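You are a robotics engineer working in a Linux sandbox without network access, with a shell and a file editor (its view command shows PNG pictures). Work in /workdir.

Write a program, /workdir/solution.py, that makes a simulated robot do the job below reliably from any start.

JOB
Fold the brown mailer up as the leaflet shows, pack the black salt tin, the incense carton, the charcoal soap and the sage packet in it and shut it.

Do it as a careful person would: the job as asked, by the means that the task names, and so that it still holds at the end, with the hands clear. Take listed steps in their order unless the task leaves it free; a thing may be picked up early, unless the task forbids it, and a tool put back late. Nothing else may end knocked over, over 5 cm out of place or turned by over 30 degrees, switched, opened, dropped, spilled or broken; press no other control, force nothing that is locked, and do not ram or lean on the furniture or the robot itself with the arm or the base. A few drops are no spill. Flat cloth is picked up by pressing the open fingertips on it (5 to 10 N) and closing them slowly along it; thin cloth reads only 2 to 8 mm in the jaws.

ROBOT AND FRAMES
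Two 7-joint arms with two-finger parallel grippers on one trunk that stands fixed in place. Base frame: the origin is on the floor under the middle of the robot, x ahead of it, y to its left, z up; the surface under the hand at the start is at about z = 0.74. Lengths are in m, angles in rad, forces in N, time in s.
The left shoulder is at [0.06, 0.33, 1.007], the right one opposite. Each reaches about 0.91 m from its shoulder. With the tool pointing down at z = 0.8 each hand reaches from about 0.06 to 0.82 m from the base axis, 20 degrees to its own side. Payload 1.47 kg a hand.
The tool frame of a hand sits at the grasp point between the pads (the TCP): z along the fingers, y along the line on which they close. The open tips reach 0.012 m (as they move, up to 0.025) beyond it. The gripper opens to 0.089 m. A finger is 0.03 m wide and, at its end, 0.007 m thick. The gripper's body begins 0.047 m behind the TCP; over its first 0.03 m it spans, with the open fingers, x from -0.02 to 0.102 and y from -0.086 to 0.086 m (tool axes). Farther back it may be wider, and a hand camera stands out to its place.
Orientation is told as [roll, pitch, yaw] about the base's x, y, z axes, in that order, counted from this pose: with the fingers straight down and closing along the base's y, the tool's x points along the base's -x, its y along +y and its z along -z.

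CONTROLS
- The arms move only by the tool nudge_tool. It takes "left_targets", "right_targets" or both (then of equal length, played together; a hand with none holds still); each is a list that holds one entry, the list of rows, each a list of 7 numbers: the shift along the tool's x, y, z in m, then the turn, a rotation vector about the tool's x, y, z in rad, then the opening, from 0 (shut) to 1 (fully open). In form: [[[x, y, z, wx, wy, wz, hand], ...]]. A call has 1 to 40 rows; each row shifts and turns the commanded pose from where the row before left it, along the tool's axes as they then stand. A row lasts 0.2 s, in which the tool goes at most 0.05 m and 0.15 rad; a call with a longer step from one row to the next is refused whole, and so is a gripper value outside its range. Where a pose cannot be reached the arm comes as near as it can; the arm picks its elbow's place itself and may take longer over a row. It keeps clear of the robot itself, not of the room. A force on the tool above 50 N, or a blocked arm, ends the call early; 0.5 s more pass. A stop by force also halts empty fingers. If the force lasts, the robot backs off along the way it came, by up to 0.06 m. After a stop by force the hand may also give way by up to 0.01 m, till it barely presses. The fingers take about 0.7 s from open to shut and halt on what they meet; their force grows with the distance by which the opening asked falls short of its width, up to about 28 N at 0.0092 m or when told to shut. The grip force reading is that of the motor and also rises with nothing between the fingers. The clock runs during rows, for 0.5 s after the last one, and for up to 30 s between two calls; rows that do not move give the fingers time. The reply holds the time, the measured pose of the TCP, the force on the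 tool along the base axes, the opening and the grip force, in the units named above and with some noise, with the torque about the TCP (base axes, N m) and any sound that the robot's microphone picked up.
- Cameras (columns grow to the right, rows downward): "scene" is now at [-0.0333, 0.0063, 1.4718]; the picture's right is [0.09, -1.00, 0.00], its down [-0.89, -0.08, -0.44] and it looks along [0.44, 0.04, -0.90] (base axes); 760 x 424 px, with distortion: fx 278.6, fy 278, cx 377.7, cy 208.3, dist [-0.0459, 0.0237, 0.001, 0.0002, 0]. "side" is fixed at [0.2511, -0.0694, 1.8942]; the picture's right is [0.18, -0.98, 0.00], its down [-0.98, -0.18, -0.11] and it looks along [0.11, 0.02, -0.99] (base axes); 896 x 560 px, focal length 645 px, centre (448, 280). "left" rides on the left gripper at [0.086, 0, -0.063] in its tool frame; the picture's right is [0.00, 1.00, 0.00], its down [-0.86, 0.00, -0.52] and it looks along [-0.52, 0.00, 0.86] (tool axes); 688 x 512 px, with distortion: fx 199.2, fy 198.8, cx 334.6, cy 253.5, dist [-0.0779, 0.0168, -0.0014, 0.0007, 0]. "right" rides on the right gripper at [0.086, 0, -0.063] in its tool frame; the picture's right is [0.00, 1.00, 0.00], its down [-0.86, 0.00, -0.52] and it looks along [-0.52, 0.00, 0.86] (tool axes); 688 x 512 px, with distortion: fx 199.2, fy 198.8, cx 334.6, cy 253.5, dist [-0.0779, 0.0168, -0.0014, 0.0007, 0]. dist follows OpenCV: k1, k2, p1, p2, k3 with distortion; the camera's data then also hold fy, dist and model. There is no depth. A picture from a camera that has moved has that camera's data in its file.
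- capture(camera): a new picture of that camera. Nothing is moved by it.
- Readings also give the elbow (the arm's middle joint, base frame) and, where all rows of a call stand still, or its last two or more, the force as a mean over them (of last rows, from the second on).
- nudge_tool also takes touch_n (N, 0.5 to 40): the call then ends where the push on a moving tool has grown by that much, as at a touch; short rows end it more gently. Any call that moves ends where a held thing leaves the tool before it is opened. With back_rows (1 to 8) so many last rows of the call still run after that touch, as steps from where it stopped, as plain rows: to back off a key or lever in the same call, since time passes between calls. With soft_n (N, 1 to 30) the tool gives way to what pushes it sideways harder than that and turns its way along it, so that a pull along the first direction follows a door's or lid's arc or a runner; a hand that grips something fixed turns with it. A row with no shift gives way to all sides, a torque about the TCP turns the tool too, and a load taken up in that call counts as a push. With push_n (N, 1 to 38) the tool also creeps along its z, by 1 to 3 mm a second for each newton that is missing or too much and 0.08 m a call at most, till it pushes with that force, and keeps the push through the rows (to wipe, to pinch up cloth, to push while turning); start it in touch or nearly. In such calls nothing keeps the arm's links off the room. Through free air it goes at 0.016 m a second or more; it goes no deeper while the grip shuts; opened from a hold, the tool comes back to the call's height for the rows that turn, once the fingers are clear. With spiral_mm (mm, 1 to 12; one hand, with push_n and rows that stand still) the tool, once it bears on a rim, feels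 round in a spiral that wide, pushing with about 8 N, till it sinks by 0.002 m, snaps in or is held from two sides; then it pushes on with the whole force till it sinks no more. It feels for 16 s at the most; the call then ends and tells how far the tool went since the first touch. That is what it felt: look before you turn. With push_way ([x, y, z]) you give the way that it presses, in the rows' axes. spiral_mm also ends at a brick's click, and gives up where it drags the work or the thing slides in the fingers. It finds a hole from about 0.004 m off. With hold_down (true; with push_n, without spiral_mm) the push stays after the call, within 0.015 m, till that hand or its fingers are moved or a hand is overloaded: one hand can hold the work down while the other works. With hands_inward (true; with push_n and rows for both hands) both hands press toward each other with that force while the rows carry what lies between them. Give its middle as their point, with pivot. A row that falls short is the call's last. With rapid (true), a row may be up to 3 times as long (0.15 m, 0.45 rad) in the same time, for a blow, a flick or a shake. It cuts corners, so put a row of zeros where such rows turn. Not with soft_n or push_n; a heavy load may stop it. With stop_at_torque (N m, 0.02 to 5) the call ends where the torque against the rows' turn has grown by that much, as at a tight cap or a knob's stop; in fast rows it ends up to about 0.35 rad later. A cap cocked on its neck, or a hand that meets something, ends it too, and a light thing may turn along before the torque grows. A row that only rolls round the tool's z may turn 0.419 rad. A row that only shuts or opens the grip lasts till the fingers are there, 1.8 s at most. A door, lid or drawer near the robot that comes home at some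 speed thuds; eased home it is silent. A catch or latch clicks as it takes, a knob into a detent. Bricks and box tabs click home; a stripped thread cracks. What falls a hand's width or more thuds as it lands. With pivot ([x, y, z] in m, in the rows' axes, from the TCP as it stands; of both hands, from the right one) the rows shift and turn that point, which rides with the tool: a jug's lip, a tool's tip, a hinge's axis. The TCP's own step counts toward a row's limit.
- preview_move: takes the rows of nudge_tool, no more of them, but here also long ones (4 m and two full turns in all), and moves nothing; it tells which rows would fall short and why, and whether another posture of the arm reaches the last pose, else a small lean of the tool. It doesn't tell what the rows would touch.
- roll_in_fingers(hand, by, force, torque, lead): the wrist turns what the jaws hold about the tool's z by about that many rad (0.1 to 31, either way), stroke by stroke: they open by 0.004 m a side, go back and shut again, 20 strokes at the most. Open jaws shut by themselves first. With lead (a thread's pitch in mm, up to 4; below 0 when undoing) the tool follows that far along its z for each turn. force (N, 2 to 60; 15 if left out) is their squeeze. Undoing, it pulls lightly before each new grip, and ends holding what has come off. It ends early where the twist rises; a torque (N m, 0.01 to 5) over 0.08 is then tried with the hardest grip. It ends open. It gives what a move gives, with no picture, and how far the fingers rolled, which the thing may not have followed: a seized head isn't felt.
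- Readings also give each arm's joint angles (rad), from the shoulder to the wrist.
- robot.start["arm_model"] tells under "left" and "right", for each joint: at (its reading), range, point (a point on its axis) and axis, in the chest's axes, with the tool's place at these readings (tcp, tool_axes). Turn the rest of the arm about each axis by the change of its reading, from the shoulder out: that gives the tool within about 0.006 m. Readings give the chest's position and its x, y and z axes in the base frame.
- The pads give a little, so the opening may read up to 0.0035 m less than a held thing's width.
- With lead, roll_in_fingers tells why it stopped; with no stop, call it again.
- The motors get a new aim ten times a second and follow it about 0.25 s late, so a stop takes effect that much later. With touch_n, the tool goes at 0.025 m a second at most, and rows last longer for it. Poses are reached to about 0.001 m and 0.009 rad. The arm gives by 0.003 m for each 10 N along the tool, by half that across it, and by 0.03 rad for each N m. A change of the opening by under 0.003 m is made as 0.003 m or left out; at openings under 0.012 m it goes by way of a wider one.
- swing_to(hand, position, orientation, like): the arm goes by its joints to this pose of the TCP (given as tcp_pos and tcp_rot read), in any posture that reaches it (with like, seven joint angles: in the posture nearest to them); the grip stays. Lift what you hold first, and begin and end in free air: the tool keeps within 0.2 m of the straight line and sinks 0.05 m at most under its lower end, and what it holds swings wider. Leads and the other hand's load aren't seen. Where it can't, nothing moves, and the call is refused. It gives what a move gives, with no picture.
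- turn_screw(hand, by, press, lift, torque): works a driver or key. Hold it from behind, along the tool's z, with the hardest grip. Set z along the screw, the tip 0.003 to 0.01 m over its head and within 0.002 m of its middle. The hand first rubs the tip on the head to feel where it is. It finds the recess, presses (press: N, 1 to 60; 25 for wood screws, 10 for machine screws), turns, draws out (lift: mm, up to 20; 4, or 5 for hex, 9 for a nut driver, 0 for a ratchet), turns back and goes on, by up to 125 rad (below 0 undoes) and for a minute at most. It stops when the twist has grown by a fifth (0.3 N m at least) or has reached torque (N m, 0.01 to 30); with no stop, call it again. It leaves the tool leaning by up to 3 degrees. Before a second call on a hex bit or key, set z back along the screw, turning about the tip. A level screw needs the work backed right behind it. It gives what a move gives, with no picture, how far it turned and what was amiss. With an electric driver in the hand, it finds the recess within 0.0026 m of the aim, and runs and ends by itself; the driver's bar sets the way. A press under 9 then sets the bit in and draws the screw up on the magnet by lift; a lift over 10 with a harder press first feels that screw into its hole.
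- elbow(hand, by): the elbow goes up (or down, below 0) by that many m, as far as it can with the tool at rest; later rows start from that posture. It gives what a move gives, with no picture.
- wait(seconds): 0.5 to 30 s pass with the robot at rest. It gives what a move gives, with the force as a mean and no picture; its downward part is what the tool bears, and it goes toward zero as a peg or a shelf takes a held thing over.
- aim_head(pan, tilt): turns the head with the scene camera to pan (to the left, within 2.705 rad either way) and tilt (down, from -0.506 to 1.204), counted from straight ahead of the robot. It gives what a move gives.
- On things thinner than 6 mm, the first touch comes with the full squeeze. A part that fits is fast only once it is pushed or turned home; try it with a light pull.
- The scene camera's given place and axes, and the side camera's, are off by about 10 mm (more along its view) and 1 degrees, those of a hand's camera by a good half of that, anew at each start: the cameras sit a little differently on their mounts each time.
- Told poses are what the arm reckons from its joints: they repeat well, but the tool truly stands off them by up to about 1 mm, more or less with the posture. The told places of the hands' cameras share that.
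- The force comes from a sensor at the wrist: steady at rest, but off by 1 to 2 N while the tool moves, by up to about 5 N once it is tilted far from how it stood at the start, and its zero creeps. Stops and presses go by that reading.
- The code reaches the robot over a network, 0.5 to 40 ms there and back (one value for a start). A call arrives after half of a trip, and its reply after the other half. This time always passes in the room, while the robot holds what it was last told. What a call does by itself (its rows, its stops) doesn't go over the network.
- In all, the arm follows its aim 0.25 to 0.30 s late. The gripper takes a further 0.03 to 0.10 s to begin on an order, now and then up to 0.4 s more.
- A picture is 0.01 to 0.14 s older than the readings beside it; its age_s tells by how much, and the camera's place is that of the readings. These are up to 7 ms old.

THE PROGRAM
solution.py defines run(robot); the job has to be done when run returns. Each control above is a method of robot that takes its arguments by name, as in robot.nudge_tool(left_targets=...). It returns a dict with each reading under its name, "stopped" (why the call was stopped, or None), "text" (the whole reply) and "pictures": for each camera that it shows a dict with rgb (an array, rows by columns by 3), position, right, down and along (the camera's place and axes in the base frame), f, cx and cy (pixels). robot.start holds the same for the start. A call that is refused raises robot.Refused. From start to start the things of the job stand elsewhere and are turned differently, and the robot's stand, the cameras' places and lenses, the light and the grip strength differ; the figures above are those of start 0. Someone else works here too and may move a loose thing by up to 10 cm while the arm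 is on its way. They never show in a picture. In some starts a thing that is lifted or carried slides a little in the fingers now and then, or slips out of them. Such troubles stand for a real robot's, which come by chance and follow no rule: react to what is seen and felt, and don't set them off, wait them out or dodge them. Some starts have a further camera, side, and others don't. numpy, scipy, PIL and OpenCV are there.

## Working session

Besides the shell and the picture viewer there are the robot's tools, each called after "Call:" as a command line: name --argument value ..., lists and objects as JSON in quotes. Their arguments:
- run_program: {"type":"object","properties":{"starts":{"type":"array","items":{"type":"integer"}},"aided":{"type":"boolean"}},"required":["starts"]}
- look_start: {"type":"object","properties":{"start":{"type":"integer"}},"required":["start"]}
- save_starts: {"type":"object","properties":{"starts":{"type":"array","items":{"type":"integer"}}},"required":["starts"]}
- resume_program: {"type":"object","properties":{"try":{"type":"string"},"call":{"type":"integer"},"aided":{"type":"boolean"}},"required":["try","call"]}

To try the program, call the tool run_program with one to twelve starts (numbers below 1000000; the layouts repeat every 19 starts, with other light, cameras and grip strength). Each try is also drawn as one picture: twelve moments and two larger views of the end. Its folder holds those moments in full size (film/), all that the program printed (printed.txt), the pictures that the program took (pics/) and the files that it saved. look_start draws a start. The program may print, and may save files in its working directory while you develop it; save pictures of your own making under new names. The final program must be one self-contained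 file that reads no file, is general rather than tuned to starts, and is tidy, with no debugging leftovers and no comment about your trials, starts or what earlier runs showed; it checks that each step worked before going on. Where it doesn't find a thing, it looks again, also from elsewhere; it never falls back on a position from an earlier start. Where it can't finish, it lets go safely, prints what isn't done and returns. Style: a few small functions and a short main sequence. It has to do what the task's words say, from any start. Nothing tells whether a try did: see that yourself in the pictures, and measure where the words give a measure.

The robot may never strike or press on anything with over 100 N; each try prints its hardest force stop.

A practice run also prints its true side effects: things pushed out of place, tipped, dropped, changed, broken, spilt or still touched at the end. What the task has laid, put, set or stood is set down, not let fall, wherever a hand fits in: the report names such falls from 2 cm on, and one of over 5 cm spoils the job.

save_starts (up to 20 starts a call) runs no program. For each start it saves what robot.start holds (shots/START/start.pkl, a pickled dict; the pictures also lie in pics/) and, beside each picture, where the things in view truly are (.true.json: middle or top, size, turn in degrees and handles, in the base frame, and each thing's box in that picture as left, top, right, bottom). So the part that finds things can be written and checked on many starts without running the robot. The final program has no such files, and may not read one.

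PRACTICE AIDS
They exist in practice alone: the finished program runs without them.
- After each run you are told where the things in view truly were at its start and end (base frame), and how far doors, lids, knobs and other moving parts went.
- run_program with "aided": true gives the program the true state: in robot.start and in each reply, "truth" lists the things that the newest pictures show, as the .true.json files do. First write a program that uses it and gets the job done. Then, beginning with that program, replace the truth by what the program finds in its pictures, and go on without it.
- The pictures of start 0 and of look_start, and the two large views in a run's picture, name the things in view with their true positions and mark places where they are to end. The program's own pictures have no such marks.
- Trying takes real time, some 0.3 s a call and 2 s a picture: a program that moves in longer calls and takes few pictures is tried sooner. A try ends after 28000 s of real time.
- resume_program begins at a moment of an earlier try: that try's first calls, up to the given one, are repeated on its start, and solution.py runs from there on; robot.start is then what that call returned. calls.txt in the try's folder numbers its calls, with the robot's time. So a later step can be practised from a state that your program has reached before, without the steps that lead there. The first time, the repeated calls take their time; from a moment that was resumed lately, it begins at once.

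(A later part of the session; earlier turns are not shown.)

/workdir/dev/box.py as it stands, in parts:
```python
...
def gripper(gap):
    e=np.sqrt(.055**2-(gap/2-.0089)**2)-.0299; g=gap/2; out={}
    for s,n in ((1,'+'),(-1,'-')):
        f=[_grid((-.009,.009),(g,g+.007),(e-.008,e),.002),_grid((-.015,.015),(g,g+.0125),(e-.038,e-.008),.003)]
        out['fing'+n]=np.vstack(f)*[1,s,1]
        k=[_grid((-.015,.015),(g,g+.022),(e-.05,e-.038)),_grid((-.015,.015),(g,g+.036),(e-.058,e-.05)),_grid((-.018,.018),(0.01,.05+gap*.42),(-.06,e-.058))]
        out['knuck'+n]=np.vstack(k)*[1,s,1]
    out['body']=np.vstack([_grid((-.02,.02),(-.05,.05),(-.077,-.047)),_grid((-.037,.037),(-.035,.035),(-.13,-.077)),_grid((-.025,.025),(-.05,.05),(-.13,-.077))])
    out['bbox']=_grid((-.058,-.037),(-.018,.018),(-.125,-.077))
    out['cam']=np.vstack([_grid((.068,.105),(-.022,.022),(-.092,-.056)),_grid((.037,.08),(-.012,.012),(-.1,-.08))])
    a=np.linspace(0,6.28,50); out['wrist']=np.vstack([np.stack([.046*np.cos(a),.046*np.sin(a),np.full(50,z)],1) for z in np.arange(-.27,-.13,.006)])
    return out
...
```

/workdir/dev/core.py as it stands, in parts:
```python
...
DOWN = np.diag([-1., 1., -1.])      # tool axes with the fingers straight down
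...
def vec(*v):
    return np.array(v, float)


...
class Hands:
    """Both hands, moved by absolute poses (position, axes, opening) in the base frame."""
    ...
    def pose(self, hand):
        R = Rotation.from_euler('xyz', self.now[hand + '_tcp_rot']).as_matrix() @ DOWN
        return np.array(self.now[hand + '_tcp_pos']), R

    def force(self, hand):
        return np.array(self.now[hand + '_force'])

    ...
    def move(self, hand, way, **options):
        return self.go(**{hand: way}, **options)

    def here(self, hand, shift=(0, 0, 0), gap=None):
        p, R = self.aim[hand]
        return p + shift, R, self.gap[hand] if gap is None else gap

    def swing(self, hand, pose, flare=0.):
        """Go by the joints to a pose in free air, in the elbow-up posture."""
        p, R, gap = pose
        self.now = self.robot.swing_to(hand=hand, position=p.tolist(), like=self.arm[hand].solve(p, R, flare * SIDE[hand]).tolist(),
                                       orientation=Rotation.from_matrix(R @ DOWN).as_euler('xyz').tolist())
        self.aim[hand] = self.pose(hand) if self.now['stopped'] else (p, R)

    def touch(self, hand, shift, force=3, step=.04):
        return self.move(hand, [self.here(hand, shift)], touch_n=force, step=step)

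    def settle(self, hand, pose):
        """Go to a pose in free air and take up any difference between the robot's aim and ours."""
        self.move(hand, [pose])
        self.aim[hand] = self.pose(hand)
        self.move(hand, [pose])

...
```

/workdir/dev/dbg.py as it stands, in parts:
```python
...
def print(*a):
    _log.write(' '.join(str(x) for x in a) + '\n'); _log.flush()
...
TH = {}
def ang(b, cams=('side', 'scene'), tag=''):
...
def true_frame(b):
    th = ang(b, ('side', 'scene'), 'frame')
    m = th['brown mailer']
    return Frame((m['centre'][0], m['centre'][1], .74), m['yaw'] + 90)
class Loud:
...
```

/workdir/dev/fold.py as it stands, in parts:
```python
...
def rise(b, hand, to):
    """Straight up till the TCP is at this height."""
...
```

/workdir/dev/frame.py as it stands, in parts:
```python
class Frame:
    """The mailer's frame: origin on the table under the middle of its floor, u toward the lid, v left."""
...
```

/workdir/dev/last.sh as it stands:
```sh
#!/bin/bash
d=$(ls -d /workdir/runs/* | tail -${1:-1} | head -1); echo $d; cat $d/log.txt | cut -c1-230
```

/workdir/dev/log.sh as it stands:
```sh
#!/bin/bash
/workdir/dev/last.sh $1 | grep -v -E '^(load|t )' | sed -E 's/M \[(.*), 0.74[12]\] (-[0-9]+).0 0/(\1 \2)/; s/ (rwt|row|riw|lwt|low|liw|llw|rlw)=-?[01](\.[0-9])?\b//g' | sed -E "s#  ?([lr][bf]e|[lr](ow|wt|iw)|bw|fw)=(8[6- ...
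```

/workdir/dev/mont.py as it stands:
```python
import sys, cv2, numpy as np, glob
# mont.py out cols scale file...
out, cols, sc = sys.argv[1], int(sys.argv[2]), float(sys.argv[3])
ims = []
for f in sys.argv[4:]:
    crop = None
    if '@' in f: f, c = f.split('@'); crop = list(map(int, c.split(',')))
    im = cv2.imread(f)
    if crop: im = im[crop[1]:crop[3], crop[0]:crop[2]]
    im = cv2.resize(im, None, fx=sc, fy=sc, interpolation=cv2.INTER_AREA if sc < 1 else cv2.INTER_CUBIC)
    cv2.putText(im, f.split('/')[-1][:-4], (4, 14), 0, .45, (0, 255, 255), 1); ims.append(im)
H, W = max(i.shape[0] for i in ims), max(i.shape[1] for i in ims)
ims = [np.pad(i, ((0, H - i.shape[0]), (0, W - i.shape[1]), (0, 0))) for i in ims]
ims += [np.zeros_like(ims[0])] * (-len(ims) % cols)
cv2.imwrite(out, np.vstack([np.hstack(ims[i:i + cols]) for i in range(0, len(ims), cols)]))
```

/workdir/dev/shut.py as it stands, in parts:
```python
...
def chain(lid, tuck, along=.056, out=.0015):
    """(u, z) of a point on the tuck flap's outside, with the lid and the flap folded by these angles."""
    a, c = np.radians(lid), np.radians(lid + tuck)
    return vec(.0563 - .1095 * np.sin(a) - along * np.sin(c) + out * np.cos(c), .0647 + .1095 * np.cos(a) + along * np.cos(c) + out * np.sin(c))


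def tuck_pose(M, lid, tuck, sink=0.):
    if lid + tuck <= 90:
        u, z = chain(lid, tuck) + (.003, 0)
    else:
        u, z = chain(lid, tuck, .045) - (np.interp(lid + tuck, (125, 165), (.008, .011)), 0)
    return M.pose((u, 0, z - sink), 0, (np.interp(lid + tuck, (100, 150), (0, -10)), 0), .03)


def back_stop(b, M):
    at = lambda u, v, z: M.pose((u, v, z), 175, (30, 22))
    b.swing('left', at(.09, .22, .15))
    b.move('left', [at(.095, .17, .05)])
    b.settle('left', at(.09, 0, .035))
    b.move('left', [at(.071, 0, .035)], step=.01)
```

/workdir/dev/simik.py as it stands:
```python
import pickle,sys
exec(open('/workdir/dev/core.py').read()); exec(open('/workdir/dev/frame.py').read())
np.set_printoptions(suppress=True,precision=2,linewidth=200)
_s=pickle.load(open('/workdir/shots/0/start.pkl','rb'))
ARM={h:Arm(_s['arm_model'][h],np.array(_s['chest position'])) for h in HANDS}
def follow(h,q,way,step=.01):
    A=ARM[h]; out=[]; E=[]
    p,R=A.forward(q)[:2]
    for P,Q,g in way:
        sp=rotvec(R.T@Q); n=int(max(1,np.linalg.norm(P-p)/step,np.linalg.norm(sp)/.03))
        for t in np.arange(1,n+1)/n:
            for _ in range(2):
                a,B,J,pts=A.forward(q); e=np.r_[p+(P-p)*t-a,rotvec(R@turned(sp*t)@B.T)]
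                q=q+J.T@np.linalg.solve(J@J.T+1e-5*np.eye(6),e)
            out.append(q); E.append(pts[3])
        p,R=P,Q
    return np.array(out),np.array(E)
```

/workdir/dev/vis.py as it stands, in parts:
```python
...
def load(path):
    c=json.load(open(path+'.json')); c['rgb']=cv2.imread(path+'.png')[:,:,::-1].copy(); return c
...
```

Call:
resume_program --try "044_start9" --call 623 --aided true

```text
start 9: the program ran to its end; ended at 786 s after 66 calls; force stops 0; side effects: none; picture: runs/046_start9/film.png
truly, at the start (base frame, m): brown mailer middle [0.398, 0.009, 0.741], turned -92.0 degrees; black salt tin middle [0.326, 0.359, 0.749], turned -58.0 degrees; brown mailer inside top [0.402, 0.009, 0.743], turned -92.0 degrees; incense carton middle [0.258, 0.19, 0.749], turned 6.0 degrees; charcoal soap middle [0.264, -0.26, 0.749], turned 136.0 degrees; sage packet middle [0.381, -0.389, 0.749], turned 146.0 degrees; leaflet middle [0.625, -0.392, 0.873], turned -91.0 degrees; brown mailer left outer wall middle [0.402, 0.134, 0.741], turned to -0.0 degrees (shut 90.0, open 0.0); brown mailer left back ear middle [0.489, 0.121, 0.741], turned to 0.0 degrees (shut 90.0, open 0.0); brown mailer left wall top middle [0.404, 0.169, 0.741], turned to 0.0 degrees (shut 90.0, open 0.0); brown mailer left inner wall middle [0.405, 0.203, 0.741], turned to 0.0 degrees (shut 90.0, open 0.0); brown mailer right lid wing middle [0.569, -0.103, 0.741], turned to 0.0 degrees (shut 90.0, open 0.0); brown mailer right back ear middle [0.48, -0.109, 0.741], turned to 0.0 degrees (shut 90.0, open 0.0); brown mailer left front ear middle [0.315, 0.127, 0.741], turned to -0.0 degrees (shut 90.0, open 0.0); brown mailer back wall middle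 [0.486, 0.006, 0.741], turned to -0.0 degrees (shut 90.0, open 0.0); brown mailer left lid wing middle [0.576, 0.108, 0.741], turned to 0.0 degrees (shut 90.0, open 0.0)
truly, at the end (base frame, m): brown mailer middle [0.397, 0.006, 0.741], turned -91.0 degrees; brown mailer back wall middle [0.453, 0.005, 0.773], turned to 91.2 degrees (shut 90.0, open 0.0); brown mailer tuck flap middle [0.335, 0.007, 0.87], turned to 33.2 degrees (shut 90.0, open 0.0); brown mailer lid middle [0.408, 0.006, 0.837], turned to 53.2 degrees (shut 90.0, open 0.0); brown mailer left wall top middle [0.398, 0.096, 0.804], turned to 93.2 degrees (shut 90.0, open 0.0); brown mailer left outer wall middle [0.398, 0.1, 0.773], turned to 89.6 degrees (shut 90.0, open 0.0); brown mailer right lid wing middle [0.393, -0.077, 0.818], turned to 88.2 degrees (shut 90.0, open 0.0); brown mailer right inner wall middle [0.396, -0.08, 0.773], turned to 86.1 degrees (shut 90.0, open 0.0); brown mailer right wall top middle [0.396, -0.084, 0.804], turned to 93.2 degrees (shut 90.0, open 0.0); brown mailer right outer wall middle [0.396, -0.087, 0.773], turned to 89.6 degrees (shut 90.0, open 0.0); brown mailer front wall middle [0.341, 0.007, 0.773], turned to 90.5 degrees (shut 90.0, open 0.0); leaflet middle [0.625, -0.392, 0.873], turned -91.0 degrees
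truly, parts that move: brown mailer left outer wall turns from 90 (shut) to 0 (open) degrees: -0 at the start, -0 to 89.6 on the way, 89.6 at the end; brown mailer left back ear turns from 90 (shut) to 0 (open) degrees: 0 at the start, 0 to 0 on the way, 0 at the end; brown mailer left wall top turns from 90 (shut) to 0 (open) degrees: 0 at the start, 0 to 93.2 on the way, 93.2 at the end; brown mailer left inner wall turns from 90 (shut) to 0 (open) degrees: 0 at the start, 0 to 86.1 on the way, 86.1 at the end; brown mailer right lid wing turns from 90 (shut) to 0 (open) degrees: 0 at the start, 0 to 88.9 on the way, 88.2 at the end; brown mailer right back ear turns from 90 (shut) to 0 (open) degrees: 0 at the start, 0 to 0 on the way, 0 at the end; brown mailer left front ear turns from 90 (shut) to 0 (open) degrees: -0 at the start, -0 to -0 on the way, -0 at the end; brown mailer back wall turns from 90 (shut) to 0 (open) degrees: -0 at the start, -0 to 91.2 on the way, 91.2 at the end
```

```bash
cd /workdir; dev/log.sh
```

```text
/workdir/runs/046_start9
frame (0.397, 0.007 -91) llw=85.9 l=0.7 rlw=87 tf=10.2
frame (0.396, 0.007 -91) llw=85.9 l=0.8 rlw=87
[ 0.0475 -0.0009  0.2303] [0.0452 0.2294]
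15 (2, 40) [-1.7  2.2  7.3] [ 1.   0.7 -0.3] (0.396, 0.006 -91) llw=85.9 l=4.3 rlw=86.9 tf=32.3
19 (3, 65) [-1.3  0.6  3.2] [1.1 0.7 0.4] (0.396, 0.006 -91) llw=85.9 l=3.1 rlw=86.9 tf=64.7
23 (25, 65) [-0.2  0.3  2.6] [0.3 0.8 0. ] (0.396, 0.006 -91) llw=85.9 l=22.2 rlw=86.9 tf=69.2
27 (50, 65) [-1.7 -0.2  1.7] [ 1.   1.  -0.2] (0.398, 0.006 -91) llw=88.1 l=48.8 rlw=88.1 tf=69.3
31 (78, 60) [-2.1 -0.1  0.1] [1.7 0.9 0.2] (0.398, 0.006 -91) llw=88.8 l=78.3 rlw=88.8 tf=61.1
35 (78, 60) [-2.7 -0.3 -0.2] [1.7 1.  0.2] (0.398, 0.006 -91) llw=88.8 l=78.3 rlw=88.8 tf=61.1
39 (52, 70) [-0.3  0.2  0. ] [0.8 1.  0.2] (0.397, 0.006 -91) llw=88.4 l=61.8 rlw=88.4 tf=43.9
43 (52, 90) [-1.3  0.3  1. ] [1.9 1.1 0.2] (0.398, 0.006 -91) llw=88.6 l=70.3 rlw=88.6 tf=42.3
47 (54, 108) [-6.4  0.   1.7] [5.3 0.6 0.1] (0.4, 0.006 -91) llw=88.8 l=78.4 rlw=88.8 tf=39
51 (60, 108) [-5.6  0.   1.4] [5.9 0.8 0.1] (0.4, 0.006 -91) llw=88.9 l=84.3 rlw=88.9 tf=38.9
55 (65, 107) [-7.1 -2.8  6.8] [6.1 0.7 0.1] (0.4, 0.006 -91) llw=88.9 l=87.7 rlw=88.9 tf=33.3
calls 58
free (0.397, 0.006 -91) llw=88.9 l=86.1 rlw=88.9 tf=33.2
calls 62
free (0.397, 0.006 -91) llw=88.2 l=53.2 rlw=88.2 tf=33.2
```

```bash
cd /workdir; cat > dev/e23.py <<'E'
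def run(robot):
    b = Hands(Loud(robot)); M = Frame((.3965, .007, .74), -1); h = 'right'
    b.gap[h] = .03
    way = [(50, 65), (50, 80), (51, 95), (52, 108), (56, 108), (60, 108), (65, 107)]
    for p, q in zip(way, way[1:]):
        stop = b.move(h, [tuck_pose(M, *x, .002) for x in np.linspace(p, q, 8)], step=.008, touch_n=25)
        ang(b, ('left', 'right', 'side'), '%d %s %s %s' % (b.robot.n, q, b.force(h), b.force('left')))
        if stop: return
    print('calls', b.robot.n)
    b.move(h, [b.here(h, M.R @ vec(-.01, 0, .002))], step=.003); ang(b, ('left', 'right', 'side'), 'free')
    print('calls', b.robot.n)
    b.move(h, [M.pose((-.075, 0, .14), 0, (-10, 0), .03), M.pose((-.03, 0, .14), 0, (0, 0), .03)]); ang(b, ('left', 'right', 'side'), 'free')
    if TH['brown mailer lid']['now'] > 55:
        for z in (.1, .085, .075, .068, .064, .061):
            stop = b.move(h, [M.pose((-.035, 0, z), 0, (0, 0), .03)], touch_n=12); ang(b, ('left', 'right', 'side'), '%s %s' % (z, b.force(h)))
            if stop: break
        rise(b, h, .95); b.robot.wait(seconds=5); ang(b, ('left', 'right', 'side'), 'end')
E
cd dev; ./mk.sh core.py dbg.py frame.py fold.py pack.py shut.py e23.py; sed -n 648,652p ../runs/046_start9/calls.txt
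```

```text
ok
648 761.1 s capture
649 761.1 s capture
650 764.7 s nudge_tool
651 764.7 s capture
652 764.7 s capture
```

Call:
resume_program --try "046_start9" --call 650 --aided true

```text
start 9: the program ran to its end; ended at 781 s after 32 calls; force stops 0; side effects: order box back is still touched; order box flap is still touched; picture: runs/047_start9/film.png
truly, at the start (base frame, m): brown mailer middle [0.398, 0.009, 0.741], turned -92.0 degrees; black salt tin middle [0.326, 0.359, 0.749], turned -58.0 degrees; brown mailer inside top [0.402, 0.009, 0.743], turned -92.0 degrees; incense carton middle [0.258, 0.19, 0.749], turned 6.0 degrees; charcoal soap middle [0.264, -0.26, 0.749], turned 136.0 degrees; sage packet middle [0.381, -0.389, 0.749], turned 146.0 degrees; leaflet middle [0.625, -0.392, 0.873], turned -91.0 degrees; brown mailer left outer wall middle [0.402, 0.134, 0.741], turned to -0.0 degrees (shut 90.0, open 0.0); brown mailer left back ear middle [0.489, 0.121, 0.741], turned to 0.0 degrees (shut 90.0, open 0.0); brown mailer left wall top middle [0.404, 0.169, 0.741], turned to 0.0 degrees (shut 90.0, open 0.0); brown mailer left inner wall middle [0.405, 0.203, 0.741], turned to 0.0 degrees (shut 90.0, open 0.0); brown mailer right lid wing middle [0.569, -0.103, 0.741], turned to 0.0 degrees (shut 90.0, open 0.0); brown mailer right back ear middle [0.48, -0.109, 0.741], turned to 0.0 degrees (shut 90.0, open 0.0); brown mailer left front ear middle [0.315, 0.127, 0.741], turned to -0.0 degrees (shut 90.0, open 0.0); brown mailer back wall middle [0.486, 0.006, 0.741], turned to -0.0 degrees (shut 90.0, open 0.0); brown mailer left lid wing middle [0.576, 0.108, 0.741], turned to 0.0 degrees (shut 90.0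, open 0.0)
truly, at the end (base frame, m): brown mailer middle [0.394, 0.006, 0.747], turned -91.0 degrees; black salt tin middle [0.412, 0.006, 0.756], turned 180.0 degrees; brown mailer inside top [0.398, 0.006, 0.748], turned -91.0 degrees; incense carton middle [0.411, 0.063, 0.756], turned 179.0 degrees; charcoal soap middle [0.414, -0.051, 0.756], turned 180.0 degrees; sage packet middle [0.363, 0.005, 0.761], turned -90.0 degrees; brown mailer back wall middle [0.453, 0.005, 0.773], turned to 89.8 degrees (shut 90.0, open 0.0); brown mailer tuck flap middle [0.411, 0.005, 0.913], turned to 80.2 degrees (shut 90.0, open 0.0); brown mailer lid middle [0.448, 0.005, 0.858], turned to 14.7 degrees (shut 90.0, open 0.0); brown mailer left lid wing middle [0.426, 0.089, 0.855], turned to 86.7 degrees (shut 90.0, open 0.0); brown mailer right lid wing middle [0.423, -0.078, 0.855], turned to 87.0 degrees (shut 90.0, open 0.0); brown mailer left inner wall middle [0.398, 0.092, 0.778], turned to 86.1 degrees (shut 90.0, open 0.0); brown mailer left wall top middle [0.401, 0.096, 0.809], turned to 93.2 degrees (shut 90.0, open 0.0); brown mailer left outer wall middle [0.398, 0.099, 0.778], turned to 89.6 degrees (shut 90.0, open 0.0); brown mailer front wall middle [0.341, 0.007, 0.783], turned to 90.5 degrees (shut 90.0, open 0.0); brown mailer right inner wall middle [0.396, -0.081, 0.778], turned to 86.1 degrees (shut 90.0, open 0.0)
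truly, parts that move: brown mailer left outer wall turns from 90 (shut) to 0 (open) degrees: -0 at the start, -0 to 89.6 on the way, 89.6 at the end; brown mailer left back ear turns from 90 (shut) to 0 (open) degrees: 0 at the start, 0 to 0 on the way, 0 at the end; brown mailer left wall top turns from 90 (shut) to 0 (open) degrees: 0 at the start, 0 to 93.2 on the way, 93.2 at the end; brown mailer left inner wall turns from 90 (shut) to 0 (open) degrees: 0 at the start, 0 to 86.1 on the way, 86.1 at the end; brown mailer right lid wing turns from 90 (shut) to 0 (open) degrees: 0 at the start, 0 to 88.3 on the way, 87 at the end; brown mailer right back ear turns from 90 (shut) to 0 (open) degrees: 0 at the start, 0 to 0 on the way, 0 at the end; brown mailer left front ear turns from 90 (shut) to 0 (open) degrees: -0 at the start, -0 to -0 on the way, -0 at the end; brown mailer back wall turns from 90 (shut) to 0 (open) degrees: -0 at the start, -0 to 91.2 on the way, 89.8 at the end
```

```bash
cd /workdir; dev/log.sh
```

```text
/workdir/runs/047_start9
1 (50, 80) [-2.7 -0.5  1.8] [2.3 1.2 0.6] (0.398, 0.006 -91) llw=88.1 l=49.6 rlw=88.1 tf=84.7
5 (51, 95) [-3.  -1.   2.1] [2.6 1.2 0.5] (0.398, 0.006 -91) llw=88.1 l=51 rlw=88.1 tf=99.5
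9 (52, 108) [-3.  -0.7  1.6] [2.6 1.3 0.4] (0.398, 0.006 -91) llw=88.2 l=52.9 rlw=88.2 tf=111.7
13 (56, 108) [-1.9  0.2  1. ] [2.4 1.1 0.5] (0.398, 0.006 -91) llw=88.3 l=55.3 rlw=88.3 tf=111.7
17 (60, 108) [-2.3 -0.1  0.8] [2.2 1.2 0.6] (0.398, 0.006 -91) llw=88.3 l=56.9 rlw=88.3 tf=112.8
21 (65, 107) [-1.2 -0.3 -0.1] [1.2 1.2 0.6] (0.398, 0.006 -91) llw=87.6 l=40 rlw=87.7 tf=100.3
calls 24
free (0.397, 0.006 -91) llw=86.8 l=32.5 rlw=87 tf=65.9
calls 28
free M [0.394, 0.006, 0.747] -91.0 5 llw=86.7 l=14.7 rlw=87 tf=80.2
```

```bash
cd /workdir; cat > tmp/t1.py <<'E'
exec(open('/workdir/dev/simik.py').read()); exec(open('/workdir/dev/shut.py').read())
import json
D={'047':{1:(.398,49.6,84.7),5:(.398,51,99.5),9:(.398,52.9,111.7),13:(.398,55.3,111.7),17:(.398,56.9,112.8),21:(.398,40,100.3)},
'046':{15:(.396,4.3,32.3),19:(.396,3.1,64.7),23:(.396,22.2,69.2),27:(.398,48.8,69.3),31:(.398,78.3,61.1),39:(.397,61.8,43.9),43:(.398,70.3,42.3),47:(.4,78.4,39)}}
for r,d in D.items():
    J={j['n']:j for j in map(json.loads,open('runs/%s_start9/joints.txt'%r))}
    for n,(x,l,t) in d.items():
        j=J[n]; M=Frame((x,.006,.74),-1)
        R=Rotation.from_euler('xyz',j['right_tcp_rot']).as_matrix()@DOWN
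        tip=M.tip((np.array(j['right_tcp_pos']),R),j['right_opening'])[[0,2]]
        bw=1.2 if l>20 else 0
        c=np.radians(l+t+bw); H=chain(l+bw,t,0)-(.0632*np.sin(np.radians(bw)),0); d_=vec(-np.sin(c),np.cos(c)); nn=vec(np.cos(c),np.sin(c))
        lean=np.degrees(np.arcsin(-(M.R.T@R[:,2])[0]))
        rel=l+t+bw-90+lean
        print(r,n,'rel %.0f  dist %.1f along %.1f  halfwidth %.1f lean %.0f'%(rel,1000*(tip-H)@nn,1000*(tip-H)@d_,1000*(tip-H)@nn/np.sin(np.radians(rel)),lean), 'left', M.tip((np.array(j['left_tcp_pos']),Rotation.from_euler('xyz',j['left_tcp_rot']).as_matrix()@DOWN),0)*1000)
E
dev/py tmp/t1.py
```

```text
047 1 rel 40  dist 9.2 along 50.6  halfwidth 14.4 lean -6 left [70.28  1.25 34.7 ]
047 5 rel 53  dist 11.4 along 48.3  halfwidth 14.4 lean -9 left [70.28  1.25 34.7 ]
047 9 rel 66  dist 12.9 along 45.4  halfwidth 14.1 lean -10 left [70.28  1.25 34.7 ]
047 13 rel 68  dist 13.3 along 48.1  halfwidth 14.3 lean -10 left [70.28  1.25 34.6 ]
047 17 rel 71  dist 13.8 along 51.9  halfwidth 14.6 lean -10 left [70.18  1.25 34.6 ]
047 21 rel 42  dist -17.5 along 93.5  halfwidth -26.4 lean -10 left [69.85  1.05 34.51]
046 15 rel -54  dist 3.5 along 54.6  halfwidth -4.3 lean -0 left [71.45  1.08 34.41]
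046 19 rel -22  dist 1.8 along 53.6  halfwidth -4.8 lean 0 left [71.35  1.08 34.41]
046 23 rel 3  dist 0.5 along 54.5  halfwidth 11.8 lean 0 left [71.25  1.08 34.31]
046 27 rel 26  dist 6.3 along 53.3  halfwidth 14.3 lean -3 left [69.45  1.15 34.31]
046 31 rel 43  dist 9.9 along 50.1  halfwidth 14.5 lean -7 left [69.65  1.15 34.41]
046 39 rel 12  dist 3.1 along 35.3  halfwidth 14.4 lean -4 left [70.24  1.07 34.31]
046 43 rel 15  dist 4.4 along 20.8  halfwidth 16.6 lean -8 left [70.05  1.26 34.81]
046 47 rel 19  dist 5.0 along 11.2  halfwidth 15.2 lean -9 left [70.27  1.64 35.25]
```

```bash
cd /workdir
sed -i 's/_grid((-.009,.009),(g,g+.007)/_grid((-.0143,.0143),(g,g+.007)/' dev/box.py
python3 - <<'E'
s=open('/workdir/dev/shut.py').read()
a=s.index('def tuck_pose'); e=s.index('def back_stop')
s=s[:a]+'''def tuck_pose(M, lid, tuck, press=.002):
    lean = np.interp(lid + tuck, (100, 150), (0, -10))
    if lid + tuck <= 90:
        u, z = chain(lid, tuck) - (-.0017, press)
    else:
        u, z = chain(lid, tuck, .04, .0015 - press) + .0143 * vec(-np.cos(np.radians(lean)), np.sin(np.radians(lean)))
    return M.pose((u, 0, z), 0, (lean, 0), .03)


'''+s[e:]
open('/workdir/dev/shut.py','w').write(s)
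E
cat > dev/e22.py <<'E'
def run(robot):
    b = Hands(Loud(robot)); M = true_frame(b); h = 'right'
    back_stop(b, M); M = true_frame(b)
    b.swing(h, M.pose((-.03, -.2, .27), -20, (0, 0), .03))
    b.settle(h, tuck_pose(M, 1, 10, -.02))
    b.move(h, [tuck_pose(M, 1, 10, -.005)])
    b.touch(h, (0, 0, -.012), 4); print(M.tip(b.pose(h), .03), chain(1, 10))
    way = [(1, 10), (3, 75), (50, 80), (69, 82), (53, 86), (54, 104), (59, 106), (64, 110), (68, 109)]
    for p, q in zip(way, way[1:]):
        stop = b.move(h, [tuck_pose(M, *x) for x in np.linspace(p, q, 10)], step=.008, touch_n=25)
        ang(b, ('left', 'right', 'side'), '%d %s %s %s' % (b.robot.n, q, b.force(h), b.force('left')))
        if stop: return
    b.move(h, [b.here(h, M.R @ vec(-.01, 0, .002))], step=.003); ang(b, ('left', 'right', 'side'), 'free')
    print('calls', b.robot.n)
    if TH['brown mailer lid']['now'] > 58:
        b.move(h, [M.pose((-.085, 0, .14), 0, (-10, 0), .03), M.pose((-.03, 0, .14), 0, (0, 0), .03)]); ang(b, ('left', 'right', 'side'), 'free')
        for z in (.1, .085, .075, .068, .064, .061):
            stop = b.move(h, [M.pose((-.035, 0, z), 0, (0, 0), .03)], touch_n=12); ang(b, ('left', 'right', 'side'), '%s %s' % (z, b.force(h)))
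            if stop: break
        rise(b, h, .95); b.robot.wait(seconds=5); ang(b, ('left', 'right', 'side'), 'end')
E
cd dev; ./mk.sh core.py dbg.py frame.py fold.py pack.py shut.py e22.py
```

```text
ok
```

Call:
resume_program --try "044_start9" --call 623 --aided true

```text
start 9: the program ran to its end; ended at 796 s after 83 calls; force stops 0; side effects: none; picture: runs/048_start9/film.png
truly, at the start (base frame, m): brown mailer middle [0.398, 0.009, 0.741], turned -92.0 degrees; black salt tin middle [0.326, 0.359, 0.749], turned -58.0 degrees; brown mailer inside top [0.402, 0.009, 0.743], turned -92.0 degrees; incense carton middle [0.258, 0.19, 0.749], turned 6.0 degrees; charcoal soap middle [0.264, -0.26, 0.749], turned 136.0 degrees; sage packet middle [0.381, -0.389, 0.749], turned 146.0 degrees; leaflet middle [0.625, -0.392, 0.873], turned -91.0 degrees; brown mailer left outer wall middle [0.402, 0.134, 0.741], turned to -0.0 degrees (shut 90.0, open 0.0); brown mailer left back ear middle [0.489, 0.121, 0.741], turned to 0.0 degrees (shut 90.0, open 0.0); brown mailer left wall top middle [0.404, 0.169, 0.741], turned to 0.0 degrees (shut 90.0, open 0.0); brown mailer left inner wall middle [0.405, 0.203, 0.741], turned to 0.0 degrees (shut 90.0, open 0.0); brown mailer right lid wing middle [0.569, -0.103, 0.741], turned to 0.0 degrees (shut 90.0, open 0.0); brown mailer right back ear middle [0.48, -0.109, 0.741], turned to 0.0 degrees (shut 90.0, open 0.0); brown mailer left front ear middle [0.315, 0.127, 0.741], turned to -0.0 degrees (shut 90.0, open 0.0); brown mailer back wall middle [0.486, 0.006, 0.741], turned to -0.0 degrees (shut 90.0, open 0.0); brown mailer left lid wing middle [0.576, 0.108, 0.741], turned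 to 0.0 degrees (shut 90.0, open 0.0)
truly, at the end (base frame, m): brown mailer middle [0.397, 0.006, 0.741], turned -91.0 degrees; brown mailer back wall middle [0.453, 0.005, 0.773], turned to 90.9 degrees (shut 90.0, open 0.0); brown mailer lid middle [0.397, 0.006, 0.802], turned to 91.5 degrees (shut 90.0, open 0.0); brown mailer left lid wing middle [0.399, 0.088, 0.779], turned to 89.0 degrees (shut 90.0, open 0.0); brown mailer left inner wall middle [0.398, 0.092, 0.773], turned to 86.1 degrees (shut 90.0, open 0.0); brown mailer left wall top middle [0.398, 0.096, 0.804], turned to 93.2 degrees (shut 90.0, open 0.0); brown mailer left outer wall middle [0.398, 0.099, 0.773], turned to 89.6 degrees (shut 90.0, open 0.0); brown mailer right lid wing middle [0.397, -0.077, 0.779], turned to 89.0 degrees (shut 90.0, open 0.0); brown mailer right inner wall middle [0.396, -0.081, 0.773], turned to 86.1 degrees (shut 90.0, open 0.0); brown mailer right wall top middle [0.396, -0.085, 0.804], turned to 93.2 degrees (shut 90.0, open 0.0); brown mailer right outer wall middle [0.396, -0.088, 0.773], turned to 89.6 degrees (shut 90.0, open 0.0); brown mailer tuck flap middle [0.343, 0.006, 0.772], turned to 88.1 degrees (shut 90.0, open 0.0); brown mailer front wall middle [0.34, 0.006, 0.773], turned to 89.5 degrees (shut 90.0, open 0.0); leaflet middle [0.625, -0.392, 0.873], turned -91.0 degrees
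truly, parts that move: brown mailer left outer wall turns from 90 (shut) to 0 (open) degrees: -0 at the start, -0 to 89.6 on the way, 89.6 at the end; brown mailer left back ear turns from 90 (shut) to 0 (open) degrees: 0 at the start, 0 to 0 on the way, 0 at the end; brown mailer left wall top turns from 90 (shut) to 0 (open) degrees: 0 at the start, 0 to 93.2 on the way, 93.2 at the end; brown mailer left inner wall turns from 90 (shut) to 0 (open) degrees: 0 at the start, 0 to 86.1 on the way, 86.1 at the end; brown mailer right lid wing turns from 90 (shut) to 0 (open) degrees: 0 at the start, 0 to 89 on the way, 89 at the end; brown mailer right back ear turns from 90 (shut) to 0 (open) degrees: 0 at the start, 0 to 0 on the way, 0 at the end; brown mailer left front ear turns from 90 (shut) to 0 (open) degrees: -0 at the start, -0 to -0 on the way, -0 at the end; brown mailer back wall turns from 90 (shut) to 0 (open) degrees: -0 at the start, -0 to 91.2 on the way, 90.9 at the end
```

```bash
cd /workdir; dev/log.sh
```

```text
/workdir/runs/048_start9
frame (0.397, 0.007 -91) llw=85.9 l=0.7 rlw=87 tf=10.2
frame (0.396, 0.006 -91) llw=85.9 l=0.9 rlw=87
[0.047  0.0004 0.2303] [0.0452 0.2294]
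15 (3, 75) [-1.   0.9  2.7] [0.8 0.7 0.1] (0.396, 0.006 -91) llw=85.9 l=4.9 rlw=86.9 tf=73.7
19 (50, 80) [-1.7 -0.5  2. ] [1.  1.  0.1] (0.398, 0.006 -91) llw=88.1 l=50.1 rlw=88.1 tf=79.9
23 (69, 82) [-2.7 -0.3  0.9] [2.7 0.8 0.1] (0.398, 0.006 -91) llw=88.6 l=69.2 rlw=88.6 tf=81.6
27 (53, 86) [-3.5 -0.2  1.1] [3.2 0.9 0. ] (0.398, 0.006 -91) llw=88.2 l=54.3 rlw=88.2 tf=84
31 (54, 104) [-2.9  0.1  1.1] [3.4 0.8 0.1] (0.398, 0.006 -91) llw=88.2 l=54.9 rlw=88.2 tf=103.9
35 (59, 106) [-2.3 -0.4  0.9] [3.1 0.8 0.2] (0.398, 0.006 -91) llw=88.3 l=59.3 rlw=88.3 tf=106.2
39 (64, 110) [-3.2 -0.1  0.9] [3.2 0.9 0. ] (0.398, 0.006 -91) llw=88.5 l=64.3 rlw=88.5 tf=109.8
43 (68, 109) [-3.5 -0.6  1.6] [3.3 0.8 0.1] (0.398, 0.006 -91) llw=88.5 l=67.6 rlw=88.5 tf=110
free (0.397, 0.006 -91) llw=88.5 l=66.4 rlw=88.5 tf=104.6
calls 50
free (0.397, 0.006 -91) llw=88.5 l=66.4 rlw=88.5 tf=104.6
0.1 [-0.8  1.1  1.6] (0.397, 0.006 -91) llw=88.6 l=71.1 rlw=88.6 tf=102.9
0.085 [-0.5  0.   0.6] (0.397, 0.006 -91) llw=88.8 l=79.3 rlw=88.8 tf=98.6
0.075 [-0.1  0.1  0.8] (0.397, 0.006 -91) llw=88.9 l=84.9 rlw=88.9 tf=94.4
0.068 [-0.5  0.1  1. ] (0.397, 0.006 -91) llw=89 l=88.5 rlw=89 tf=91.1
0.064 [-0.4 -0.2  0.8] (0.397, 0.006 -91) llw=89 l=90.9 rlw=89 tf=88.7
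0.061 [-1.5 -1.2  4.1] (0.397, 0.006 -91) llw=89 l=91.5 rlw=89 tf=88.1
end (0.397, 0.006 -91) llw=89 l=91.5 rlw=89
```

View /workdir/runs/048_start9/film.png

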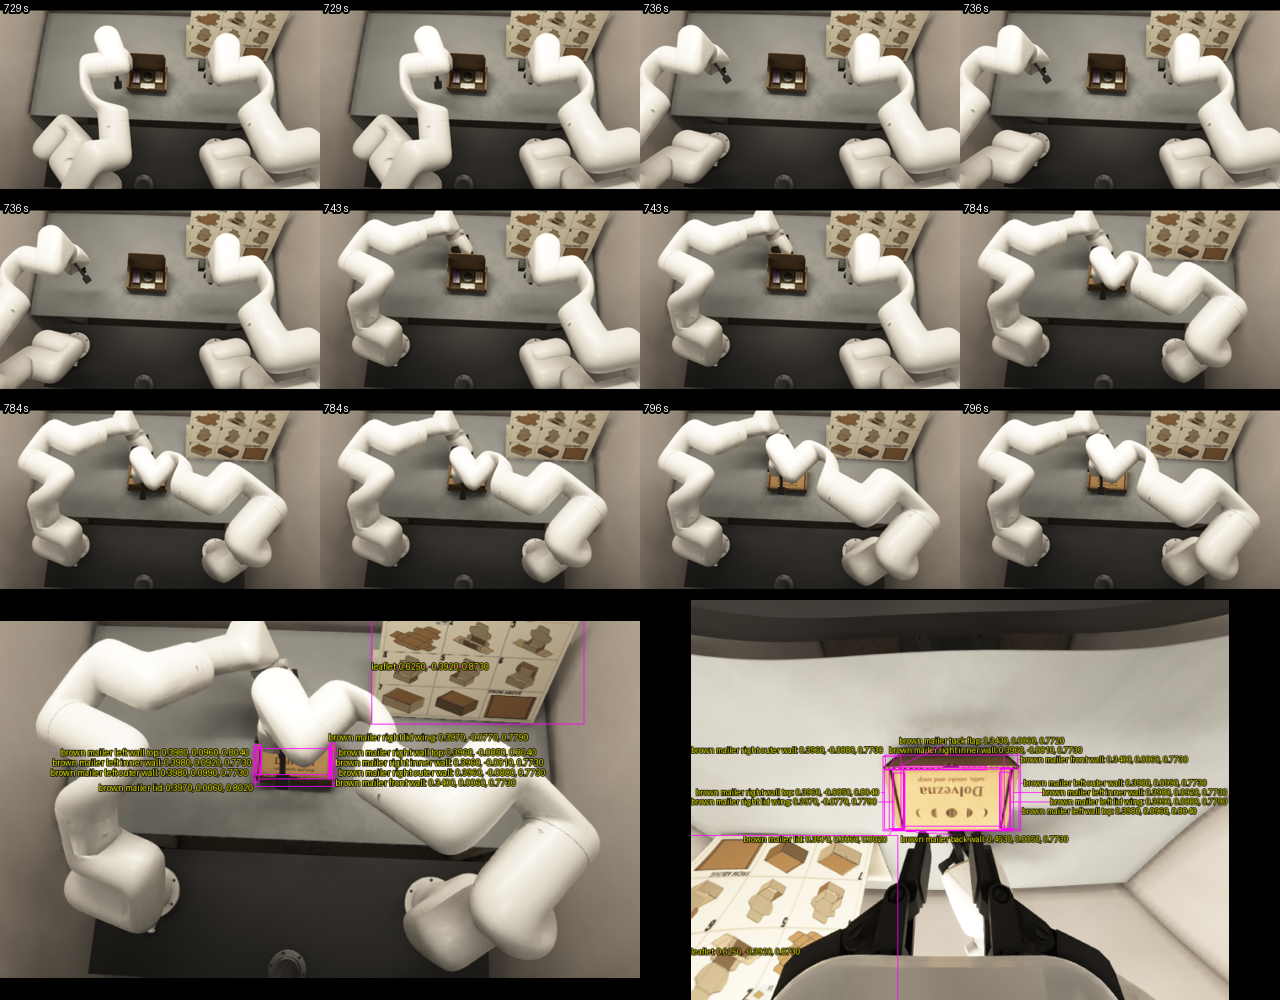

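```bash
cd /workdir
mkdir -p dev/keep; cp dev/{core,frame,fold,pack,shut,e22,e21,e20}.py dev/keep/
```

```text
(no output)
```

```bash
cd /workdir; for r in 031 039 041 048; do stat -c '%n %y' runs/${r}_start9/solution.py runs/${r}_start9/film.png | cut -c1-60; done; ls tmp | head -80; cat > tmp/lay.py <<'E'
import json,glob,pickle,numpy as np
for s in range(19):
    T={}
    for f in glob.glob('/workdir/shots/%d/pics/*.true.json'%s):
        d=json.load(open(f))
        for t in (d if isinstance(d,list) else d['things']): T[t['name']]=t
    st=pickle.load(open('/workdir/shots/%d/start.pkl'%s,'rb'))
    f=lambda n:('(%.2f,%.2f,%d)'%(*T[n]['centre'][:2],T[n]['yaw']+(90 if n in('brown mailer','leaflet') else 0)) if n in T else '-')
    P=st['pictures']
    print(s,'M',f('brown mailer'),T['brown mailer']['foot_top_z'][0],'L',f('leaflet'),'tin',f('black salt tin'),'car',f('incense carton'),'soap',f('charcoal soap'),'sage',f('sage packet'),'side' in P, np.round(P['scene']['position'],2), np.round(st['left_tcp_pos'],2),np.round(st['right_tcp_pos'],2))
E
python3 tmp/lay.py
```

```text
runs/031_start9/solution.py 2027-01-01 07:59:31.859552811 +0
runs/031_start9/film.png 1970-01-01 00:00:00.000000000 +0000
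runs/039_start9/solution.py 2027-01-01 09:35:53.083155197 +0
runs/039_start9/film.png 1970-01-01 00:00:00.000000000 +0000
runs/041_start9/solution.py 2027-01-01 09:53:51.227274523 +0
runs/041_start9/film.png 1970-01-01 00:00:00.000000000 +0000
runs/048_start9/solution.py 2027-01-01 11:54:01.851244900 +0
runs/048_start9/film.png 1970-01-01 00:00:00.000000000 +0000
a.jpg
a.png
c1.py
c2.py
c3.py
ik.py
l.png
lay.py
m.png
prof.py
side0.jpg
side1.jpg
t1.py
0 M (0.39,-0.00,0) 0.74 L (0.59,-0.39,13) tin (0.35,0.30,-117) car (0.32,0.43,-26) soap (0.36,-0.30,-95) sage (0.31,-0.40,138) True [-0.03  0.01  1.47] [0.43 0.18 1.04] [ 0.55 -0.23  0.98]
1 M (0.42,-0.02,-8) 0.74 L (0.72,-0.42,-1) tin (0.57,0.16,100) car (0.73,0.15,42) soap (0.42,-0.45,25) sage (0.52,-0.35,99) True [-0.    0.27  1.52] [0.61 0.19 0.98] [ 0.46 -0.34  0.97]
2 M (0.32,-0.06,23) 0.74 L - tin (0.32,0.22,137) car (0.57,0.17,70) soap (0.26,-0.42,153) sage (0.45,-0.32,-24) True [-0.04 -0.03  1.47] [0.54 0.09 0.98] [ 0.38 -0.26  1.06]
3 M (0.38,-0.08,26) 0.74 L - tin (0.29,0.20,53) car (0.55,0.24,-92) soap (0.34,-0.41,-131) sage (0.42,-0.38,86) True [-0.03 -0.02  1.47] [0.46 0.04 1.01] [ 0.43 -0.29  1.04]
4 M (0.48,-0.07,-26) 0.74 L - tin (0.62,0.19,125) car (0.49,0.22,-90) soap (0.40,-0.41,147) sage (0.54,-0.43,103) True [-0.02 -0.02  1.48] [0.46 0.08 1.02] [ 0.38 -0.26  1.08]
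5 M (0.35,0.07,-7) 0.74 L (0.65,-0.32,0) tin (0.40,0.37,-109) car (0.59,0.34,-32) soap (0.36,-0.28,-129) sage (0.40,-0.18,35) True [-0.03 -0.01  1.47] [0.37 0.28 1.08] [ 0.44 -0.14  1.01]
6 M (0.34,-0.03,-15) 0.74 L - tin (0.28,0.28,-49) car (0.46,0.37,-80) soap (0.42,-0.36,17) sage (0.27,-0.43,-99) True [-0.14 -0.57  1.64] [0.45 0.11 1.01] [ 0.43 -0.18  1.04]
7 M (0.43,0.04,-6) 0.74 L - tin (0.47,0.34,-120) car (0.35,0.28,-77) soap (0.36,-0.28,-122) sage (0.50,-0.31,112) True [ 0.19 -0.35  1.79] [0.4  0.23 1.03] [ 0.49 -0.19  0.98]
8 M (0.32,-0.03,14) 0.74 L (0.58,-0.43,-2) tin (0.26,0.27,-99) car (0.52,0.20,-120) soap (0.30,-0.42,-147) sage (0.41,-0.46,-172) True [ 0.07 -0.09  1.78] [0.45 0.11 1.02] [ 0.57 -0.35  0.98]
9 M (0.40,0.01,-2) 0.74 L (0.62,-0.39,-1) tin (0.33,0.36,-58) car (0.26,0.19,6) soap (0.26,-0.26,136) sage (0.38,-0.39,146) True [ 0.06 -0.08  1.82] [0.44 0.13 1.02] [ 0.58 -0.29  0.97]
10 M (0.41,-0.19,117) 0.74 L - tin (0.41,0.34,-137) car (0.37,0.24,161) soap (0.54,-0.34,8) sage (0.40,-0.41,-97) True [0.16 0.23 1.83] [0.39 0.06 1.07] [ 0.39 -0.25  1.08]
11 M (0.46,-0.04,-21) 0.74 L - tin (0.40,0.20,138) car (0.66,0.18,-84) soap (0.39,-0.35,94) sage (0.52,-0.25,24) True [0.71 0.32 1.62] [0.45 0.1  1.02] [ 0.42 -0.2   1.08]
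12 M (0.41,-0.05,-16) 0.74 L - tin (0.55,0.24,165) car (0.67,0.24,-171) soap (0.59,-0.43,151) sage (0.40,-0.33,74) True [0.02 0.24 1.68] [0.45 0.12 1.01] [ 0.51 -0.31  0.98]
13 M (0.39,0.10,-14) 0.74 L - tin (0.59,0.29,17) car (0.39,0.53,156) soap (0.52,-0.26,-79) sage (0.30,-0.19,1) True [ 0.01 -0.14  2.19] [0.55 0.34 1.04] [ 0.45 -0.1   1.02]
14 M (0.48,0.14,-78) 0.74 L - tin (0.26,0.18,31) car (0.42,0.32,-134) soap (0.29,-0.34,-160) sage (0.43,-0.43,169) True [-0.03  0.    1.48] [0.62 0.24 0.99] [ 0.44 -0.14  1.01]
15 M (0.46,0.10,-24) 0.74 L - tin (0.34,0.31,-28) car (0.45,0.36,-81) soap (0.43,-0.24,153) sage (0.34,-0.30,46) True [-0.03  0.    1.48] [0.44 0.22 1.06] [ 0.45 -0.09  0.98]
16 M (0.58,0.19,-70) 0.74 L - tin (0.45,0.41,-171) car (0.37,0.51,110) soap (0.47,-0.15,-139) sage (0.41,0.00,-148) True [-0.02  0.02  1.48] [0.45 0.41 1.08] [ 0.46 -0.04  1.01]
17 M (0.41,0.06,2) 0.74 L - tin (0.42,0.46,-166) car (0.62,0.28,154) soap (0.38,-0.25,115) sage (0.48,-0.29,1) True [-0.02  0.    1.48] [0.41 0.22 1.05] [ 0.38 -0.1   1.07]
18 M (0.45,-0.02,99) 0.74 L - tin (0.32,0.41,-38) car (0.61,0.30,115) soap (0.50,-0.29,-106) sage (0.38,-0.42,-110) True [-0.02 -0.    1.48] [0.37 0.11 1.08] [ 0.44 -0.15  1.04]
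```

```bash
cd /workdir; dev/py dev/mont.py tmp/m.png 4 0.62 $(for s in $(seq 0 18); do echo shots/$s/pics/000_scene.png; done)
```

```text
(no output)
```

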